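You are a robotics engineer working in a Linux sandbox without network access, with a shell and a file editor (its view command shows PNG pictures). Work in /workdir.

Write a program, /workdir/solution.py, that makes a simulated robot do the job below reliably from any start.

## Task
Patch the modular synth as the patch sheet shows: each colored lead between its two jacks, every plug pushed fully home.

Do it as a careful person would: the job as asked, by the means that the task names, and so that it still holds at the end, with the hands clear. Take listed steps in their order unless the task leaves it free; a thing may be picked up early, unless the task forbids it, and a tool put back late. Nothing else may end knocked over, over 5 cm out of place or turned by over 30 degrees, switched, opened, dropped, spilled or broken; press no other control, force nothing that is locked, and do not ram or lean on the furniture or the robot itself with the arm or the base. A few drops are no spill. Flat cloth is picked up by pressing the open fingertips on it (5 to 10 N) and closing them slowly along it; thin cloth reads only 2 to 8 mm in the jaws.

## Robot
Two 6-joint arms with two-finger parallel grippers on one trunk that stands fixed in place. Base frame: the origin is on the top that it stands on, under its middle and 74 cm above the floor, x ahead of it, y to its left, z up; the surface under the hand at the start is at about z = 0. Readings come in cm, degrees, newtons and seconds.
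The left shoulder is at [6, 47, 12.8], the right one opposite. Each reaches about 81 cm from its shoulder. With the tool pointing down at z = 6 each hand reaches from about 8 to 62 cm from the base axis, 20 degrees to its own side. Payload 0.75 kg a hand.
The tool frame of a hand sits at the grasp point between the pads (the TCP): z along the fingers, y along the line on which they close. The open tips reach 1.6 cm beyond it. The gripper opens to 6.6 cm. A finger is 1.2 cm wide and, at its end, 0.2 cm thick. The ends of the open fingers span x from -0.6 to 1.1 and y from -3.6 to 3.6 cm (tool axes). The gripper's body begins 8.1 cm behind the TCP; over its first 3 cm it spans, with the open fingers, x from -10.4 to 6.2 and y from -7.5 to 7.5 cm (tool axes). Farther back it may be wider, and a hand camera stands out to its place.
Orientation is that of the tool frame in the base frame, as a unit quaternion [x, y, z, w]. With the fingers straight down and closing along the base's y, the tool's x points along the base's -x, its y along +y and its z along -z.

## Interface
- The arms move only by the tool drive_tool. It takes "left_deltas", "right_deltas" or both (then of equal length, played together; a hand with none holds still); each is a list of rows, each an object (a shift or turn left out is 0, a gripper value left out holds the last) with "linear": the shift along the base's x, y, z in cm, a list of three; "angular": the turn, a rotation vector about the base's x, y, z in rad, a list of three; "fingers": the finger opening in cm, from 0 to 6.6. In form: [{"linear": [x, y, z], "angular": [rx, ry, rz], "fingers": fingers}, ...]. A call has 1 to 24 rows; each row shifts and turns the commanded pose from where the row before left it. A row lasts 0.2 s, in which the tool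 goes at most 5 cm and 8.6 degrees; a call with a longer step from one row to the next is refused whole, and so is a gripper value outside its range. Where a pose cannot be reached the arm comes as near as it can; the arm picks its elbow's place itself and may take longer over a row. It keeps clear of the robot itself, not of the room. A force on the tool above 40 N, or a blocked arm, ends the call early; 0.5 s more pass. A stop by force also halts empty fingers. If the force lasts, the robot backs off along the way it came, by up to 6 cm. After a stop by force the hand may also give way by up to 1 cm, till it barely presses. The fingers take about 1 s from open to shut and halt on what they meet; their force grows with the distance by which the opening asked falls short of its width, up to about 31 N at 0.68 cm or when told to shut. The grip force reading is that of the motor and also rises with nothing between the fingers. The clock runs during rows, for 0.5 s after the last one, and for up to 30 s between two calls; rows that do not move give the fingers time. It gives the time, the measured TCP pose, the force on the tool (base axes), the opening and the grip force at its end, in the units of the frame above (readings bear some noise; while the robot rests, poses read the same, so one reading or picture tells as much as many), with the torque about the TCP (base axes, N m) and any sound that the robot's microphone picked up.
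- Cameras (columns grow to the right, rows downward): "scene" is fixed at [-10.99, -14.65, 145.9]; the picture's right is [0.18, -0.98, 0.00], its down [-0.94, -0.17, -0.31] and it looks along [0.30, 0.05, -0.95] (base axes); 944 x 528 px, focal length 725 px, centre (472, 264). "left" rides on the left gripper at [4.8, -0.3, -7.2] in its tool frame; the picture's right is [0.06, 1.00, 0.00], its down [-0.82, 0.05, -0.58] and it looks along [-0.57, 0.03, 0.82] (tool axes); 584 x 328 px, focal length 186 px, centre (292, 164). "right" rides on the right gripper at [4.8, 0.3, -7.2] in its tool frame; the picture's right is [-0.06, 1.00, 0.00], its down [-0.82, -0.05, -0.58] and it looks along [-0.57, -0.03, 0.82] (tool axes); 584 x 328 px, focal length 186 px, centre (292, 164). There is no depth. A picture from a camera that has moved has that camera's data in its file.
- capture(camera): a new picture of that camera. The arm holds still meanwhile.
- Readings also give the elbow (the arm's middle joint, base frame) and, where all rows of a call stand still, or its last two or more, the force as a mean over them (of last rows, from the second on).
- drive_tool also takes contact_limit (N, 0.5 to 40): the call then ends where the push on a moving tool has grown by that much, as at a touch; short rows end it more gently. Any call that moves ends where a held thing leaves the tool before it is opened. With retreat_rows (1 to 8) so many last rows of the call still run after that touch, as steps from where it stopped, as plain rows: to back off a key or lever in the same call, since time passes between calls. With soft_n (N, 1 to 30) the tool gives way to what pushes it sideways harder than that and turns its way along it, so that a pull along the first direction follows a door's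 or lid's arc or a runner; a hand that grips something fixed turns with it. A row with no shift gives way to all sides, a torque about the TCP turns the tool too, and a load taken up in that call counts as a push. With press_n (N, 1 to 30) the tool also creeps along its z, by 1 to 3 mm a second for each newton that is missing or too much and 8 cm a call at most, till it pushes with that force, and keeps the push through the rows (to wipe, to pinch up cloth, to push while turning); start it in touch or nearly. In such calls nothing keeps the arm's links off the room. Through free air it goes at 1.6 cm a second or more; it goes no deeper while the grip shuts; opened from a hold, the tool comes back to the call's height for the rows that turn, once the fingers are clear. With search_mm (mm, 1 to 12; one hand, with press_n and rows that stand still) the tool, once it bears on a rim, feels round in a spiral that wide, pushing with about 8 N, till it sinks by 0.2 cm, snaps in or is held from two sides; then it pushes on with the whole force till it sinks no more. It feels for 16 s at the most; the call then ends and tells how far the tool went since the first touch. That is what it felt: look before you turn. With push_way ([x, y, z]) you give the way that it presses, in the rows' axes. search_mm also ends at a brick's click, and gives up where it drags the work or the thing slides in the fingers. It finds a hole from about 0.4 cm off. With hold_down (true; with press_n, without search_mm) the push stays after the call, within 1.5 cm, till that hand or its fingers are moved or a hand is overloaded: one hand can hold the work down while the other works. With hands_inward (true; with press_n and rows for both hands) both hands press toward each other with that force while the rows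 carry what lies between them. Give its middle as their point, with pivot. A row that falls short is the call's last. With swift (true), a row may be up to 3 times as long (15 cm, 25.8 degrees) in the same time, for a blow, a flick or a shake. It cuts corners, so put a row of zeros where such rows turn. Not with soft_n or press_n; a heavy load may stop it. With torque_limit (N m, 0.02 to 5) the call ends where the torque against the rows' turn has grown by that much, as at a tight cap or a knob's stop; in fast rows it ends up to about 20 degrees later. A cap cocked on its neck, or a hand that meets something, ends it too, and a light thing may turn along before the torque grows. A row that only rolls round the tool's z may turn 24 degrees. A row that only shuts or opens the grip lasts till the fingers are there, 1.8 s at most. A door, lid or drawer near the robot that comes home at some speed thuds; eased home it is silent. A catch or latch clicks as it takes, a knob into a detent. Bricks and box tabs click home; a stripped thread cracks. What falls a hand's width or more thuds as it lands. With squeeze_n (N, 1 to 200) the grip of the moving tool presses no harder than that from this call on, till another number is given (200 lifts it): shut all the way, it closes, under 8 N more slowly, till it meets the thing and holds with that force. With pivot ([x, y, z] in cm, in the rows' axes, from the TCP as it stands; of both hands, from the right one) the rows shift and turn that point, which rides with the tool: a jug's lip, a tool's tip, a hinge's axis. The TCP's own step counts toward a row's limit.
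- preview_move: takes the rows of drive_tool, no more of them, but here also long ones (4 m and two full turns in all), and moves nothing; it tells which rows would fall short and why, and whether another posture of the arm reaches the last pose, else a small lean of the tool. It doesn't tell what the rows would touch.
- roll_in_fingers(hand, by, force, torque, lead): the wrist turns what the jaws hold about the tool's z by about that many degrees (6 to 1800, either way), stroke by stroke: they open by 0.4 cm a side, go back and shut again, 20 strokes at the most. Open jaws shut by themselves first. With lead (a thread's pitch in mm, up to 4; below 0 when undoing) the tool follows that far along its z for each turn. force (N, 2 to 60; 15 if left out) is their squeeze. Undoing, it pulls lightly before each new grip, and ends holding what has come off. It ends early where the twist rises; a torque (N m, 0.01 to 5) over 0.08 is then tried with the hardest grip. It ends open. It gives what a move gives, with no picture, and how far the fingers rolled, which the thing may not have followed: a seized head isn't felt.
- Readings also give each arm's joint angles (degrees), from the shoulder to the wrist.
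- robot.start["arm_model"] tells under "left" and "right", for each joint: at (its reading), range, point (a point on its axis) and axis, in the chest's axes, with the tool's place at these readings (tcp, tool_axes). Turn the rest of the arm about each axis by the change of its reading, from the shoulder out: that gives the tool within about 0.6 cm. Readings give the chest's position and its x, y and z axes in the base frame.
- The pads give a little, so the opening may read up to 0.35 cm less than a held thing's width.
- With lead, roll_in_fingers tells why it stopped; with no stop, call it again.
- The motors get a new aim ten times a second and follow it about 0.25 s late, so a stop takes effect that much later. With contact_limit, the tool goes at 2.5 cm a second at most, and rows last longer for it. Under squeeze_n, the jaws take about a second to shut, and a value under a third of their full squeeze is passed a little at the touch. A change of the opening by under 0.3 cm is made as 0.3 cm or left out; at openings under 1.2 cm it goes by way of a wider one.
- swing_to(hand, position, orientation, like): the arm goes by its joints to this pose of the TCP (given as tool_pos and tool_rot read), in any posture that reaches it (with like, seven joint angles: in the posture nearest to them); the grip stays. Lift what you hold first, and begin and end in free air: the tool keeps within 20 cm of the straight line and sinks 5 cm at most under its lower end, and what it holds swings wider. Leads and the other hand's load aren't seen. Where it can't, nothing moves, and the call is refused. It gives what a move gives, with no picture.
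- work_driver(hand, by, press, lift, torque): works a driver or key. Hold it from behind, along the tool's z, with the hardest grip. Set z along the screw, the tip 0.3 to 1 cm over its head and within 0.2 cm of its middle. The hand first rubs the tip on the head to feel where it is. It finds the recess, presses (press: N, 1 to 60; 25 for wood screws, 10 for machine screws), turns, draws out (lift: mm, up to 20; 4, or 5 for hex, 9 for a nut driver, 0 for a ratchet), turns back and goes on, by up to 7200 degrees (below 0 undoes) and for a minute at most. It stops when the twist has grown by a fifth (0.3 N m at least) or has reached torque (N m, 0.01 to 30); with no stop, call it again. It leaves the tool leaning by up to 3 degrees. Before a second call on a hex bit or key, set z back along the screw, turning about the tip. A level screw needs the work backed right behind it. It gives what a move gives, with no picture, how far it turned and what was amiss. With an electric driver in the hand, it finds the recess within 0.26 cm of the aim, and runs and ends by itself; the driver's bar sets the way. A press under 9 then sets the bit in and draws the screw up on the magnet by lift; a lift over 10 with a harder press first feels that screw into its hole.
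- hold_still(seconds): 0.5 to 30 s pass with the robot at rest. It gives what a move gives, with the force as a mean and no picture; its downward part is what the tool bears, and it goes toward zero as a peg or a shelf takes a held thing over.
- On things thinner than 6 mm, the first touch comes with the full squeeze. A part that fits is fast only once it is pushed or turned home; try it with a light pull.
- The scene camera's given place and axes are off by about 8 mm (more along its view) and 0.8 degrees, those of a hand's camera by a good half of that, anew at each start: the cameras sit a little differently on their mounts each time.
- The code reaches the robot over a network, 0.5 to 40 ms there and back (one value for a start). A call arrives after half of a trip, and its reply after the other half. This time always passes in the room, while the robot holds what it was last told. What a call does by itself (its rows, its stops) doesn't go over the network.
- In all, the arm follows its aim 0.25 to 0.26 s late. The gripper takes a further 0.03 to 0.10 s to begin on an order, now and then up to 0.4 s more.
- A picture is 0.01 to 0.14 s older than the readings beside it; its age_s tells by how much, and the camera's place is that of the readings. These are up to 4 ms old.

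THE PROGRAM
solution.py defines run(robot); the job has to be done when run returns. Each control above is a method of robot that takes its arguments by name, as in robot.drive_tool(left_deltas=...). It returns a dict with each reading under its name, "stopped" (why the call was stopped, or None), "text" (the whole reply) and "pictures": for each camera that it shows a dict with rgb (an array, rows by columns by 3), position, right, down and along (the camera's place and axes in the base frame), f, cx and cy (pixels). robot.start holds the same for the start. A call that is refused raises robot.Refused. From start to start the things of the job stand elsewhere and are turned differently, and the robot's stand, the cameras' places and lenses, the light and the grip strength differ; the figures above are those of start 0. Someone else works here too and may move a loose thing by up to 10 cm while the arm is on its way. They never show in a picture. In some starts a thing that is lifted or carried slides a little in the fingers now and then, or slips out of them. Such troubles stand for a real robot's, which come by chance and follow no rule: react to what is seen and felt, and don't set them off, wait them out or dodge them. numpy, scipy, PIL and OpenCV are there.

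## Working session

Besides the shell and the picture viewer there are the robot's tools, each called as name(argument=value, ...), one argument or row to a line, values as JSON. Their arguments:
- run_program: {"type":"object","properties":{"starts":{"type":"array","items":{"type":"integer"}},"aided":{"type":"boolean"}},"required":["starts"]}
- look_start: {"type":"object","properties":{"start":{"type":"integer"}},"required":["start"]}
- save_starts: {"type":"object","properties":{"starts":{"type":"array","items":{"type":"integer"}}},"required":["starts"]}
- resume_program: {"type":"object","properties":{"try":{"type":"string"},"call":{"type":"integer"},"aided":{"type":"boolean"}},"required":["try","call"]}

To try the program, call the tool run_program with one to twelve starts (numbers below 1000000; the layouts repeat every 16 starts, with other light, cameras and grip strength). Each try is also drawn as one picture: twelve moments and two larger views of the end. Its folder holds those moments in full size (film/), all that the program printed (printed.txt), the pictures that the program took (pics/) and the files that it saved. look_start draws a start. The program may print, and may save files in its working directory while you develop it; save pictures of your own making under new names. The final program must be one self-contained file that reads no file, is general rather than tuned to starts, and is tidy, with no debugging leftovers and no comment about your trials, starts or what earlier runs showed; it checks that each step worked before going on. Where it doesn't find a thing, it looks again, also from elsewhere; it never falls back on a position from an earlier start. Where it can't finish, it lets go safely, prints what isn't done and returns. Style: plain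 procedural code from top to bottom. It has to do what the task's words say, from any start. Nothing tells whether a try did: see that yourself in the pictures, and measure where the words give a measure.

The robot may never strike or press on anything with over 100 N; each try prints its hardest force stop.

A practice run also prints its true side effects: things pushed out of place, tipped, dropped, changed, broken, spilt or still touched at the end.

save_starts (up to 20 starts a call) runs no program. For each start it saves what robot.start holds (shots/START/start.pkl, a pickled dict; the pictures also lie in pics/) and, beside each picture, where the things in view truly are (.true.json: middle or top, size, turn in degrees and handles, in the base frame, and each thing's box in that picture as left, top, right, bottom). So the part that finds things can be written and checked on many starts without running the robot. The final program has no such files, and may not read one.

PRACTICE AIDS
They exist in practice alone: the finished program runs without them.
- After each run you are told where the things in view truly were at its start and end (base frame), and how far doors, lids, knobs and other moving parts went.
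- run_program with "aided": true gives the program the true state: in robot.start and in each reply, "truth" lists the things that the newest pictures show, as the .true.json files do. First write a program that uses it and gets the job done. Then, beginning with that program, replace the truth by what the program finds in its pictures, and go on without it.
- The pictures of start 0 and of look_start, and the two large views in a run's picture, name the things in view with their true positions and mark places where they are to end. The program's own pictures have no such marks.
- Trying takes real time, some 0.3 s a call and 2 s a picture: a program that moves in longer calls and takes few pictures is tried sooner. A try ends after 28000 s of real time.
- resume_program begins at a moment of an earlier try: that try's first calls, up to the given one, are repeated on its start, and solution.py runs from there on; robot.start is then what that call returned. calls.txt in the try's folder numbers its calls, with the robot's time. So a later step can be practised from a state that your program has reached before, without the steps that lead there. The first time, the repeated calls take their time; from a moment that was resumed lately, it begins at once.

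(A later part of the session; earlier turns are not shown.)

```bash
cd /workdir && ls && wc -l src/*.py && cat mkfinal.py && cat src/f_grip.py
```

```text
dev
ed.py
faults.json
last.sh
lg.sh
mk.sh
mkfinal.py
mont.py
old
pics
runs
sel.py
sh.sh
shots
sm.py
solution.py
src
start0
t13.py
t14.py
t15.py
t16.py
t17.py
t18.py
t19.py
t20.py
t21.py
t22.py
t23.py
t24.py
t25.py
t26.py
t27.py
t28.py
t29.py
t30.py
t31.py
t32.py
t33.py
t34.py
t35.py
t36.py
t37.py
t38.py
t39.py
t40.py
t41.py
t42.py
t43.py
t44.py
t45.py
t46.py
t47.py
t48.py
t49.py
t50.py
t51.py
t52.py
t53.py
t54.py
t55.py
t56.py
t57.py
t58.py
v
zm.py
  201 src/a_model.py
  232 src/b_motion.py
  285 src/c_panel.py
  199 src/d_plugs.py
   58 src/e_sheet.py
  263 src/f_grip.py
  269 src/g_patch.py
   87 src/h_run.py
   16 src/x4.py
   17 src/x5.py
   82 src/z_dev.py
 1709 total
# python3 mkfinal.py [out] : the sources without the development hooks
import glob,re,ast,sys
s=''.join(open(f).read() for f in sorted(glob.glob('/workdir/src/[a-h]_*.py')))
s='\n'.join(l for l in s.split('\n') if not re.match(r'\s*(dev\(|checkpoint\(|snap\(\))',l))
ast.parse(s)
out=sys.argv[1] if len(sys.argv)>1 else '/workdir/solution.py'
open(out,'w').write(s)
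print(len(s.split('\n')),'lines; longest',max(map(len,s.split('\n'))))


def lean_of(held):
    return np.degrees(np.arcsin(held[1][2]))


def firm(hand):
    """Whether the plug sits in the fingers well enough to be put into a jack."""
    held = S['held'][hand]
    return 23 < lean_of(held) < 52 and abs(held[1][1]) < .2 and np.linalg.norm(middle_of(held) - [.15, 0, .8]) < 1.1


def gaze(hand, target, distance=30, heading=0):
    """A picture of that place from above, or None where the arm cannot get one."""
    for aside, lean in ((0, 100), (0, 85), (30, 90), (0, 70), (60, 90), (30, 70), (-30, 90), (90, 90), (30, 55), (0, 55)):
        goal = aimed(hand, target, distance, facing(heading - SIDE[hand] * aside, lean), 25)
        if goal is not None and clearance(hand, goal, 6.6) > 3 and travel(hand, goal, 6.6, height=OVER_LOOPS - 4):
            return look(hand)
    return None


def lying(plug):
    return abs(plug[1][2]) < .6 and over_floor(*plug) < 2.5


def grip_pose(plug, lean, side):
    """The tool's pose on a plug, coming from that side; the wrist leans over the cord, so the camera sees the pin.

    A plug with nothing behind it is taken deeper into the fingers.
    """
    side = unit(side - plug[1] * (side @ plug[1]))
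    s, c = np.sin(np.radians(lean)), np.cos(np.radians(lean))
    axes = frame(s * plug[1] - c * side, c * plug[1] + s * side)
    point = middle_of(plug) - axes @ PAD - (0 if lying(plug) else .55) * side
    lowest = min((point + axes @ [x, 0, 1.6])[2] for x in (-.6, .7))
    return point - (lowest + .05) * (lowest < .35) * UP, axes


def backed(plug, lean, side, distance):
    """The pose from which the hand moves in on that grip."""
    point, axes = grip_pose(plug, lean, side)
    return point + distance * unit(side + .5 * UP), axes


def plan_grip(hand, plug):
    """The best grip that this arm can take without touching anything: its cost, lean and side; or None.

    A lying plug is taken from above, a hanging one from along the lane, one in a jack from before the synth.
    A grip with too little lean serves only to lift the lead.
    """
    options = []
    if lying(plug):
        best, angles, weight = UP, range(-30, 31, 15), .6
    else:
        heading = S['state'][2] - 15 * SIDE[hand] if over_floor(*plug) < -.8 else -100 * SIDE[hand]
        best, angles, weight = -rz(heading)[:, 0], range(-180, 180, 10), .08
    for angle in angles:
        side = turn(plug[1] * np.radians(angle)) @ frame(plug[1], best)[:, 0]
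        for lean in (35, 31, 27) if S['held'] else (35, 31, 27, 15, 0, -15):
            postures = [inverse(hand, *backed(plug, lean, side, d)) for d in (0, 6)]
            if all(q is not None for q in postures) and np.abs(postures[0] - postures[1]).max() < 60:
                cost = weight * abs(angle) + 35 - lean + 30 * (lean < 26) + .3 * max(20 - postures[0][4], 0)
                options.append((cost, lean, side, postures))
    for cost, lean, side, postures in sorted(options, key=lambda option: option[0]):
        if min(clearance(hand, q, 3.2, low=True) for q in postures) > .35:
            return cost, lean, side
    return None


def crowding(view, plug):
    """The share of the strips beside a plug, where the fingers come down, that other leads take up."""
    across = unit(np.cross(plug[1], view['pose'][0] - plug[0]))
    points = np.array([plug[0] - s * plug[1] + u * across for s in np.arange(1, 3.3, .3)
                       for u in (-1.9, -1.6, -1.3, -1.05, 1.05, 1.3, 1.6, 1.9)])
    return sum(np.nan_to_num(sample(tint(view, colour), project(view, points))).mean() for colour in COLOURS)


def survey(hand, target, colour):
    """Looks at a place from two points; gives the first picture and the plugs of that colour that both show.

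    It also notes where other leads lie, and where the synth stands if that is in view.
    """
    park(OTHER[hand])
    view = gaze(hand, target)
    if view is None or not slide(hand, tool(hand)[0] + 4 * unit((target - shoulder(hand))[[1, 0, 2]] * [-1, 1, 0])):
        return None, []
    views = [view, look(hand)]
    if np.linalg.norm(target - on_panel(0, 0)) < 24 and not track_panel(dict(view)):
        track_panel(dict(view), wide=True)
    found = {wanted: [] for wanted in COLOURS if wanted == colour or wanted not in S['seen']}
    for wanted in found:
        for plug in spot_plugs(view, wanted):
            plug = fit_plug(views, wanted, plug, (.15, .03 * np.linalg.norm(plug[0] - view['pose'][0]), .08), unrest, 10)[0]
            if min(plug_quality(v, wanted, plug, strict=True) for v in views) > .65 and believable(view, plug):
                found[wanted].append(plug)
                S['seen'][wanted] = plug[0]
    return view, found[colour]


def search(colour):
    """Looks over the table, first where that colour was last seen; yields a hand and a plug that it can grip.

    A cord keeps the bend it lay in. Held by the plug on the bend's outer side as seen from the hand's own side,
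    it rises in a plain arch; by the other one it curls over the panel.
    """
    stations = [(hand, np.array([x, SIDE[hand] * y, 0.])) for hand in HANDS
                for x, y in ((40, 40), (26, 40), (50, 30), (13, 26), (27, 10), (42, 10), (15, 6), (32, 54))]
    last = S['seen'].get(colour)
    if last is None:
        stations.sort(key=lambda station: abs(station[1][1]) != 40)
    else:
        stations.sort(key=lambda station: np.linalg.norm((station[1] - last) * [1, .6, 0]))
        stations.insert(0, (stations[0][0], last * [1, 1, 0]))
    for viewer, target in stations:
        view, plugs = survey(viewer, target, colour)
        options = []
        for plug in plugs:
            for hand in HANDS:
                plan = plan_grip(hand, plug)
                curls = any(SIDE[hand] * (other[0] - plug[0]) @ np.cross(UP, plug[1]) < -.5 for other in plugs)
                if plan is not None:
                    options.append((plan[0] + 60 * crowding(view, plug) + 8 * (hand != viewer) + 60 * curls, hand, plug))
        dev('search', colour, viewer, target, [(c, h, p[0]) for c, h, p in options])
        for _, hand, plug in sorted(options, key=lambda option: option[0])[:1]:
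            yield hand, plug


def check_grip(hand, views):
    """Measures how the plug sits in the fingers; tells whether it is there.

    The plug stays put in the hand's pictures, so their brightest values show it against a clean background.
    """
    before = S['held'][hand]

    def strain(roots, ways):
        middles = roots - GRIP_AT * ways
        moved = np.sum((middles - middle_of(before)) ** 2, axis=1) + 4 * np.sum((ways - before[1]) ** 2, axis=1)
        beyond = middles[:, 2] - middles[:, 0] * ways[:, 2] / np.maximum(ways[:, 0], .3) - TIP_CORNER[2]
        return np.minimum(.05 * moved, .04) + .5 * middles[:, 1] ** 2 + ways[:, 1] ** 2 + np.maximum(beyond - .1, 0)

    view = {key: views[-1][key] for key in ('f', 'cx', 'cy', 'hand')}
    view.update(pose=mount(hand), rgb=np.max([v['rgb'] for v in views], axis=0))
    fits = [fit_plug([view], S['colour'], before, spread, strain, 18) for spread in ((.2, .25, .08), (.7, .6, .25))]
    roots, ways = np.transpose([plug for plug, _ in fits], (1, 0, 2))
    held, quality = fits[np.argmax(plug_score(view, S['colour'], roots, ways) - strain(roots, ways))]
    dev('   in hand', hand, middle_of(held), lean_of(held), held[1][1], quality, opening(hand))
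    if quality > .6:
        S['held'][hand] = held
    return quality > .6


def pick(hand, plug, penalty=unrest):
    """Moves in on a plug, measuring it again on the way, and grips it; tells whether the hand has it."""
    height = 0 if S['held'] else OVER_LOOPS - 4
    for attempt in range(3):
        plan = plan_grip(hand, plug)
        dev('pick', hand, plug, plan)
        if plan is None or not travel(hand, inverse(hand, *backed(plug, *plan[1:], 6)), 3.2, height=height):
            return False
        views = [look(hand)]
        found, quality = fit_plug(views, S['colour'], plug, (.5, .8, .12), penalty)
        dev('   far', found, quality)
        if quality < .75 or not -PIN - .5 < over_floor(*found) < 16:
            return False
        moved, plug = np.linalg.norm(found[0] - plug[0]) + 6 * np.linalg.norm(found[1] - plug[1]), found
        if moved > 2.5 and attempt < 2:
            continue
        close = backed(plug, *plan[1:], 1.8)
        if not slide(hand, *close, 8):
            return False
        settle(hand, *close, .15)
        views.append(look(hand))
        found, quality = fit_plug(views, S['colour'], plug, (.2, .3, .06), penalty)
        dev('   near', found, quality)
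        if quality > .75 and np.linalg.norm(middle_of(found) - middle_of(plug)) < 1.2:
            point, axes = grip_pose(found, *plan[1:])
            q = inverse(hand, point, axes, 2.5)
            if q is not None and clearance(hand, q, low=True) > .2 and slide(hand, point, axes, 4):
                grip(hand, 0)
                S['held'][hand] = in_tool(tool(hand), found)
                dev('   gripped', opening(hand))
                views = []
                for rise in (2.5, 2.5):
                    slide(hand, tool(hand)[0] + rise * UP, speed=8)
                    views.append(look(hand))
                if check_grip(hand, views):
                    return True
                slide(hand, point + .5 * UP, axes, 6)
                let_go(hand)
        slide(hand, *backed(plug, *plan[1:], 6), 8)
    return False


def let_go(hand):
    S['held'].pop(hand, None)
    grip(hand, 2.6)
    anchor(hand)


def lay_down(hand):
    """Lets go of the held plug, on the table before the synth unless the other hand holds the lead too high."""
    axes = facing(S['state'][2] - SIDE[hand] * 70, 65)
    lowest = max(-(axes @ point)[2] for point in (tip_of(S['held'][hand]), TIP_CORNER, PAD + [-.7, 0, .7]))
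    for y in (24, 28, 20, 16, 12, 8, 4, 0, -4):
        goal = inverse(hand, on_panel(-15, SIDE[hand] * y, lowest + .8 - PANEL_Z), axes)
        if goal is not None and clearance(hand, goal, 2.6, low=True) > 1 and travel(hand, goal, speed=12, height=OVER_LOOPS):
            break
    dev('laid down', hand, tool(hand)[0])
    let_go(hand)
    S['seen'][S['colour']] = tool(hand)[0]
    slide(hand, tool(hand)[0] - 6 * tool(hand)[1][:, 2])
    park(hand)


def watch(hand, foot):
    """The plug that hangs near that place, seen from the side once it has stopped swinging; or None."""
    for shift in ([0, 0, 0], [4, 0, 4], [-4, 0, 1]):
        goal = aimed(hand, foot + shift, 26, facing(-97 * SIDE[hand], 38), 20)
        if goal is None or clearance(hand, goal, 6.6) < 1 or not travel(hand, goal, 6.6, height=OVER_LOOPS):
            continue
        before = None
        for _ in range(8):
            wait(hand, 7 if before is None else 2.3)
            view = look(hand)
            plugs = [p for p in spot_plugs(view, S['colour'], slant) if np.linalg.norm(p[0] - foot) < 16]
            if not plugs:
                dev('   nothing hangs')
                break
            plug = min(plugs, key=lambda p: np.linalg.norm(p[0] - foot))
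            dev('   hanging', plug, over_floor(*plug), tool(OTHER[hand])[0])
            if before is not None and np.linalg.norm(np.cross(plug[0] - before, unit(plug[0] - view['pose'][0]))) < .45:
                return plug
            before = plug[0]
    return None


def hand_over(hand):
    """Lifts the lead till its other plug hangs over the lane before the synth, where the other hand takes it.

    Where nothing hangs there, the cord is first drawn aside, off whatever it lies over. Tells whether that worked.
    """
    other, side = OTHER[hand], SIDE[hand]
    foot, drop, draped = np.array([13, side * 18, 10.]), np.array([5.5, 0, -34.]), False
    if not park(other):
        return False
    for attempt, heading in enumerate(-side * np.array([85, 85, 85, 45, 45, 115, 115])):
        point = foot - rz(heading) @ drop
        if draped:
            travel(hand, inverse(hand, point + [6, side * 14, 9], facing(heading, 30), 2.5), speed=6)
        dev('dangle', hand, heading, drop, draped)
        if not S['reading']['stopped'] and travel(hand, inverse(hand, point, facing(heading, 65), 2.5),
                                                  speed=5 if attempt else 14, height=42):
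            snap()
            plug = watch(other, foot)
            draped = plug is None
            if not draped:
                drop = np.clip(rz(-heading) @ (middle_of(plug) - tool(hand)[0]), [-8, -10, -36], [16, 10, -26])
                if over_floor(*plug) > 1 and pick(other, plug, slant):
                    return True
        elif S['reading']['stopped']:
            S['snags'] += 1
            break
    return False
```

```bash
cd /workdir && cat src/a_model.py src/b_motion.py
```

```text
"""Patches the modular synth as the patch sheet shows. Lengths are in cm, joint angles in degrees.

The hand cameras calibrate both arms on the synth's printed panel and read the sheet. Each plug is then
picked up, stood in its jack, let go and pushed home on its shoulder.
"""
import functools
import itertools

import cv2
import numpy as np
from scipy.spatial.transform import Rotation

HANDS = ('left', 'right')
SIDE = {'left': 1, 'right': -1}
OTHER = {'left': 'right', 'right': 'left'}
UP = np.array([0., 0., 1.])

# Arm: joint ranges kept to, half the play that friction leaves, and the give of each joint (degrees per N m).
LOW = np.array([-150, -85, 16, -135, 10, -172])
HIGH = np.array([150, 68, 163, 135, 122, 172])
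PLAY = np.array([.2, .5, .34, .12, .04, .08])
GIVE = np.array([.45, .27, .21, .95, .5, 1.1])
PAD = np.array([0, 0, 1.1])
TIP_CORNER = np.array([.78, 0, 1.6])

# Panel frame: origin in the middle of the panel's face, x toward the knobs, y to the left.
PANEL_Z = 6.2
UPPER, LOWER = -1.2, -5.8
JACKS = {'SEQ CLOCK': (UPPER, 15.75), 'SEQ PITCH': (UPPER, 12.25), 'SEQ GATE': (LOWER, 14),
         'OSC PITCH': (UPPER, 8.75), 'OSC RAMP': (UPPER, 5.25), 'OSC PULSE': (LOWER, 7),
         'FILTER IN': (UPPER, 1.75), 'FILTER OUT': (UPPER, -1.75), 'FILTER CUTOFF': (LOWER, 0),
         'ENV OUT': (UPPER, -7), 'ENV GATE': (LOWER, -7),
         'AMP IN': (UPPER, -12.25), 'AMP OUT': (UPPER, -15.75), 'AMP LEVEL': (LOWER, -14)}
KNOBS = np.array([(4., y) for y in np.arange(-15.75, 16, 3.5)])
RING_RADIUS, KNOB_RADIUS = .85, .83
# The sheet leans back and shows the panel's layout at this scale, with its middle this far up the slope.
SHEET_LEAN, SHEET_SCALE, SHEET_MIDDLE = np.radians(30), 1.1, 17.55

# A plug is a pair: the root of its pin and the way that the pin points.
PIN, COLLAR, BODY_END, GRIP_AT, CORD = 3.1, .56, 3.1, 2., 34.
USUAL_GRIP = PAD + GRIP_AT * np.array([.82, 0, .57]), np.array([.82, 0, .57])
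# At this height a hand passes over the loops of patched leads.
OVER_LOOPS = 27
# No new step is begun after this many seconds.
PATIENCE = 6000
# The leads' colours: hue, its tolerance, and the least saturation.
COLOURS = {'red': (-1, 12, .55), 'orange': (24, 10, .68), 'yellow': (53, 16, .58), 'green': (133, 28, .38),
           'blue': (228, 25, .45)}

S = {}


def unit(v):
    return np.asarray(v, float) / (np.linalg.norm(v) + 1e-12)


def rz(degrees):
    c, s = np.cos(np.radians(degrees)), np.sin(np.radians(degrees))
    return np.array([[c, -s, 0], [s, c, 0], [0, 0, 1]])


def ry(degrees):
    c, s = np.cos(np.radians(degrees)), np.sin(np.radians(degrees))
    return np.array([[c, 0, s], [0, 1, 0], [-s, 0, c]])


def turn(vector):
    return cv2.Rodrigues(np.asarray(vector, float))[0]


def turn_of(matrix):
    return Rotation.from_matrix(matrix).as_rotvec()


def bearing(v):
    return np.degrees(np.arctan2(v[1], v[0]))


def wrap(degrees):
    return (degrees + 180) % 360 - 180


def frame(z, x):
    z = unit(z)
    x = unit(x - z * np.dot(x, z))
    return np.c_[x, np.cross(z, x), z]


def shoulder(hand):
    return np.array([6, 47 * SIDE[hand], 12.8])


def chain(hand, q):
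    """The joints' points and axes, and the tool's pose."""
    s = -SIDE[hand]
    upper = rz(s * q[0]) @ ry(q[1])
    fore = upper @ ry(q[2])
    rolled = fore @ rz(s * q[3])
    axes = rolled @ ry(q[4]) @ rz(s * q[5])
    base = shoulder(hand)
    elbow = base + upper @ [6, 0, 30]
    wrist = elbow + 30 * fore[:, 2]
    return ([base, base, elbow, wrist, wrist, wrist],
            [s * UP, upper[:, 1], upper[:, 1], s * fore[:, 2], rolled[:, 1], s * axes[:, 2]],
            (wrist + 19.97 * axes[:, 2], axes))


def forward(hand, q):
    return chain(hand, q)[2]


def inverse(hand, point, axes, slack=0.):
    """Joint angles for a pose of the tool, or None where it is out of range."""
    s = -SIDE[hand]
    w = point - 19.97 * axes[:, 2] - shoulder(hand)
    link, crank = np.hypot(6, 30), np.degrees(np.arctan2(6, 30))
    c = (w @ w - link ** 2 - 900) / (60 * link)
    if abs(c) > 1:
        return None
    bend = np.arccos(c)
    lift = np.degrees(np.arctan2(np.hypot(w[0], w[1]), w[2]) - np.arctan2(30 * np.sin(bend), link + 30 * c))
    bend = np.degrees(bend)
    m = (rz(bearing(w)) @ ry(lift + bend)).T @ axes
    q = np.array([s * bearing(w), lift - crank, bend + crank, s * bearing(m[:2, 2]),
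                  np.degrees(np.arccos(np.clip(m[2, 2], -1, 1))), s * bearing([-m[2, 0], m[2, 1]])])
    return q if np.all(q > LOW - slack) and np.all(q < HIGH + slack) else None


def errors(hand, state=None):
    """The arm's calibration: six joint offsets, the camera's shift and the camera's turn on its mount."""
    first = 3 + 12 * HANDS.index(hand)
    return (S['state'] if state is None else state)[first:first + 12]


def read_joints(hand):
    return np.delete(S['reading'][hand + '_joint angles'], 2)


def joints(hand):
    return read_joints(hand) + errors(hand)[:6]


def tool(hand):
    return forward(hand, joints(hand))


def opening(hand):
    return S['reading'][hand + '_width']


def upthrust(hand):
    return S['reading'][hand + '_wrist_force'][2]


def mount(hand, state=None):
    """The camera's pose in the tool frame."""
    e = errors(hand, state)
    place, axes = S['mount'][hand]
    return place + e[6:9], turn(np.radians(e[9:])) @ axes


def camera(hand, read, state=None):
    point, axes = forward(hand, read + errors(hand, state)[:6])
    place, tilt = mount(hand, state)
    return point + axes @ place, axes @ tilt


def panel(state=None):
    x, y, yaw = (S['state'] if state is None else state)[:3]
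    return np.array([x, y, PANEL_Z]), rz(yaw)


def on_panel(x, y, z=0.):
    origin, axes = panel()
    return origin + axes @ [x, y, z]


def jack_point(name):
    return on_panel(*JACKS[name])


def tip_of(plug, beyond=0.):
    return plug[0] + (PIN + beyond) * plug[1]


def middle_of(plug):
    return plug[0] - GRIP_AT * plug[1]


def spot_of(hand, at):
    """Where a point of the tool is."""
    point, axes = tool(hand)
    return point + axes @ at


def in_tool(pose, plug):
    return pose[1].T @ (plug[0] - pose[0]), pose[1].T @ plug[1]


def in_room(pose, held):
    return pose[0] + pose[1] @ held[0], pose[1] @ held[1]


def box_distance(points, low, high):
    d = np.maximum(np.subtract(low, points), points - high)
    return np.linalg.norm(np.maximum(d, 0), axis=-1) + np.minimum(d.max(-1), 0)


def rod_distance(points, a, b):
    way = np.subtract(b, a)
    t = np.clip((points - a) @ way / (way @ way), 0, 1)
    return np.linalg.norm(points - a - t[..., None] * way, axis=-1)


def room_distance(points, skip=None, cords=False):
    """How far points are from the synth, the plugs in it (and their cords), the sheet and the robot's stand."""
    origin, axes = panel()
    local = (points - origin) @ axes
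    d = [box_distance(local, [-9.2, -18.5, -20], [9.2, 18.5, .1]),
         box_distance(local, [3.1, -16.7, -1], [4.9, 16.7, 1.4]),
         rod_distance(points, [0, 0, 0], [0, 0, 3]) - 5.2, rod_distance(points, [0, 0, 0], [-4, 0, 80]) - 3.2]
    d += [rod_distance(points, shoulder(h) * [1, 1, 0] - 9 * UP, shoulder(h) - 10 * UP) - 11 for h in HANDS]
    for jack in S['standing'].keys() - {skip}:
        top = np.r_[JACKS[jack], 3.4 if S['home'].get(jack) else 4.5]
        d.append(rod_distance(local, top * [1, 1, 0], top) - .65)
        d += [rod_distance(local, top, top + [ahead, 0, 6]) - .65 for ahead in (0, 5) if cords]
    if S['sheet'] is not None:
        origin, axes = S['sheet']
        d.append(box_distance((points - origin) @ axes, [0, -21, -15], [31, 21, 0]))
    return np.min(d, axis=0)


def arm_spheres(hand, q, width):
    """Balls that fill the arm: middles, radii, and which ones may reach the table."""
    half = [(.1, width / 2 + .2, 1., .6), (.1, width / 2 + .7, -1.2, .9), (.1, width / 2 + 1.4, -3.6, 1.4),
            (.1, width / 2 + 2, -6.2, 1.9), (0, 5.6, -9.8, 2.2), (0, 2.4, -10, 2.6), (4.7, .6, -8.4, 1.5),
            (-9.5, 1.4, -10.3, .8), (-10.3, 1.4, -11.6, .8), (-7, .5, -12.4, 1.8)]
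    balls = np.array(half + [(x, -y, z, r) for x, y, z, r in half] + [(0, 0, -14.5, 3.5), (0, 0, -20, 4)])
    points, _, (tcp, axes) = chain(hand, q)
    return (np.vstack([tcp + balls[:, :3] @ axes.T, np.linspace(points[3], points[2], 5)[1:]]),
            np.r_[balls[:, 3], 3.5, 3.5, 3.5, 4], np.r_[balls[:, 2] > -4, np.zeros(4)])


def cord_end(hand, q):
    return tip_of(in_room(forward(hand, q), S['held'][hand]), -7.2)


def clearance(hand, q, width=None, skip=None, low=False, partner=None):
    """The least gap between the arm and the room or the other arm, or the slack of the held lead if that is less.

    With low, the fingers may come down to the table; partner is the other arm's posture, if not its present one.
    """
    other = OTHER[hand]
    partner = joints(other) if partner is None else partner
    middles, radii, ends = arm_spheres(hand, q, opening(hand) if width is None else width)
    others, sizes, _ = arm_spheres(other, partner, opening(other))
    apart = (np.linalg.norm(middles[:, None] - others, axis=2) - sizes).min(1) - 1
    gap = (np.min([room_distance(middles, skip), middles[:, 2] + 10 * low * ends, apart], axis=0) - radii).min()
    if hand in S['held']:
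        fixed = [jack_point(j) + 5 * UP for j in S['standing'] if S['standing'][j] == S['colour']]
        fixed += [cord_end(other, partner)] if other in S['held'] else []
        tip = tip_of(in_room(forward(hand, q), S['held'][hand]))
        gap = min([gap, room_distance(tip[None], skip)[0], tip[2] + 10 * low]
                  + [CORD - np.linalg.norm(cord_end(hand, q) - end) for end in fixed])
    return gap


def drive(aims, fingers=None, **options):
    """Sends hands through poses given as the motors read them; tells whether they got through.

    Where a held plug slips out meanwhile, that hand opens and the step under way is interrupted.
    """
    rows = {hand: [] for hand in aims}
    for poses in zip(*aims.values()):
        steps = [(p - S['aim'][hand][0], turn_of(r @ S['aim'][hand][1].T)) for hand, (p, r) in zip(aims, poses)]
        count = int(max(max(np.linalg.norm(shift) / 4.8, np.linalg.norm(twist) / .145) for shift, twist in steps)) + 1
        for hand, pose, (shift, twist) in zip(aims, poses, steps):
            rows[hand] += [{'linear': list(shift / count), 'angular': list(twist / count)}] * count
            S['aim'][hand] = pose
    if fingers is not None:
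        for hand in rows:
            rows[hand][0] = dict(rows[hand][0], fingers=fingers)
    for first in range(0, max(map(len, rows.values())), 24):
        S['reading'] = S['robot'].drive_tool(**{h + '_deltas': rows[h][first:first + 24] for h in rows}, **options)
        lost = [hand for hand in S['held'] if not .8 < opening(hand) < 1.6]
        if lost or S['reading']['stopped']:
            for hand in rows:
                anchor(hand)
            for hand in lost:
                dev('!! lost', hand, opening(hand))
                S['seen'][S['colour']] = tool(hand)[0]
                del S['held'][hand]
            if lost:
                drive({hand: [S['aim'][hand]] for hand in lost}, 2.6)
                raise InterruptedError
            return False
    return True


def anchor(hand):
    """Takes the place where the hand has come to rest as the start of its next move."""
    S['aim'][hand] = forward(hand, read_joints(hand) + S['slack'][hand])


def play(hand, q):
    """How far each joint trails its command; in the first three this grows with the arm's reach."""
    reach = np.linalg.norm((chain(hand, q)[0][3] - shoulder(hand))[:2])
    return PLAY * np.repeat([max(reach / 30, .85), 1], 3)


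def follow(paths, fingers=None, **options):
    """Moves arms through true joint angles, leading each joint by the play that its friction takes up."""
    aims = {hand: [] for hand in paths}
    for hand, path in paths.items():
        last = joints(hand)
        for q in path:
            moving = np.abs(q - last) > .07
            S['slack'][hand] = np.where(moving, play(hand, q) * np.sign(q - last), S['slack'][hand])
            last = np.where(moving, q, last)
            aims[hand].append(forward(hand, last - errors(hand)[:6] + S['slack'][hand]))
    through = drive(aims, fingers, **options)
    for hand in paths:
        anchor(hand)
    return through


def grip(hand, width):
    drive({hand: [S['aim'][hand]]}, width)


def wait(hand, seconds):
    drive({hand: [S['aim'][hand]] * int(seconds / .2)})


def spaced(paths, speed):
    """Samples fine paths of equal length into rows, at that many cm a second, starting and ending gently."""
    steps = []
    for hand, path in paths.items():
        poses = [forward(hand, q) for q in path]
        steps.append([max(np.linalg.norm(b[0] - a[0]) / (speed * .2), np.linalg.norm(turn_of(b[1] @ a[1].T)) / .13,
                          np.abs(qb - qa).max() / 10, 1e-6) for a, b, qa, qb in zip(poses, poses[1:], path, path[1:])])
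    times = np.r_[0, np.cumsum(np.max(steps, axis=0))]
    rates = np.r_[.5, np.ones(max(int(np.ceil(times[-1] - 1.2)), 0)), .5, .2]
    at = np.cumsum(rates) / rates.sum() * times[-1]
    return {hand: np.transpose([np.interp(at, times, column) for column in np.transpose(path)])
            for hand, path in paths.items()}


def sweep(start, end):
    return list(np.linspace(start, end, int(np.abs(end - start).max() / 4) + 2))


def straight(hand, start, end):
    """Joint angles along a straight line between two poses, or None where a part of it is out of reach."""
    twist = turn_of(end[1] @ start[1].T)
    count = int(max(np.linalg.norm(end[0] - start[0]) / 1.5, np.linalg.norm(twist) / .08)) + 2
    path = [inverse(hand, start[0] + t * (end[0] - start[0]), turn(t * twist) @ start[1], 2.5)
            for t in np.linspace(0, 1, count)]
    if any(q is None for q in path) or np.abs(np.diff(path, axis=0)).max() > 40:
        return None
    return path


def slide(hand, point, axes=None, speed=10, **options):
    """Moves the tool along a straight line; tells whether it got through."""
    now = tool(hand)
    path = straight(hand, now, (point, now[1] if axes is None else axes))
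    return path is not None and follow(spaced({hand: path}, speed), **options)


def settle(hand, point, axes, tolerance=.1, at=PAD):
    """Corrects the tool until its point `at` rests where that pose puts it."""
    q = inverse(hand, point, axes, 2.5)
    for attempt in range(5):
        miss = np.linalg.norm(spot_of(hand, at) - point - axes @ at)
        if miss < tolerance * (1 + attempt / 4) or q is None or not follow({hand: [q]}):
            break
    return miss


def raised(hand, q, height):
    """A way up from a posture to that height, drawing in toward the shoulder where the arm is too short."""
    point, axes = forward(hand, q)
    if point[2] >= height:
        return [q]
    inward = unit((shoulder(hand) - point) * [1, 1, 0])
    for share in (0, .25, .5, 1):
        path = straight(hand, (point, axes), (point + (height - point[2]) * (UP + share * inward), axes))
        if path is not None:
            return path
    return [q]


def route(hand, start, goal, width, height=0):
    """A path between two postures that keeps off the room, over a higher way where the direct one does not."""
    best = None
    ends = min(clearance(hand, q, width) for q in (start, goal))
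    for z in [height] + [z for z in (14, 19, 24, 30, 36) if z > height]:
        out, back = raised(hand, start, z), raised(hand, goal, z)
        path = out + sweep(out[-1], back[-1]) + back[::-1]
        gap = min(clearance(hand, q, width) for q in path)
        if best is None or gap > best[0] + .2:
            best = gap, path
        if gap > min(2.5, ends - .3):
            break
    return best[1] if best[0] > min(.8, ends - .3) else None


def travel(hand, goal, fingers=None, speed=20, height=0):
    """Moves to a posture by a clear route, at that height unless it is near; tells whether it got there."""
    if goal is None:
        return False
    far = np.linalg.norm((forward(hand, goal)[0] - tool(hand)[0])[:2]) > 10
    path = route(hand, joints(hand), goal, max(opening(hand), fingers or 0), height * far)
    return path is not None and follow(spaced({hand: path}, speed), fingers)


def together(goals, speed=12):
    """Moves both arms to their postures at once, if that way is clear; tells whether they got there."""
    if any(q is None for q in goals.values()):
        return False
    paths = {hand: np.linspace(joints(hand), goals[hand], 25) for hand in HANDS}
    gaps = [min(clearance(hand, paths[hand][k], partner=paths[OTHER[hand]][k]) for hand in HANDS) for k in range(25)]
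    dev('together', min(gaps), gaps[0], gaps[-1])
    return min(gaps) > min(.8, gaps[0] - .3) and follow(spaced(paths, speed))


def parking(hand):
    return inverse(hand, np.array([27, 48 * SIDE[hand], 27.]), frame([.25, 0, -1], [-1, 0, 0]))


def park(hand):
    return np.abs(joints(hand) - parking(hand)).max() < 8 or travel(hand, parking(hand), height=OVER_LOOPS)
```

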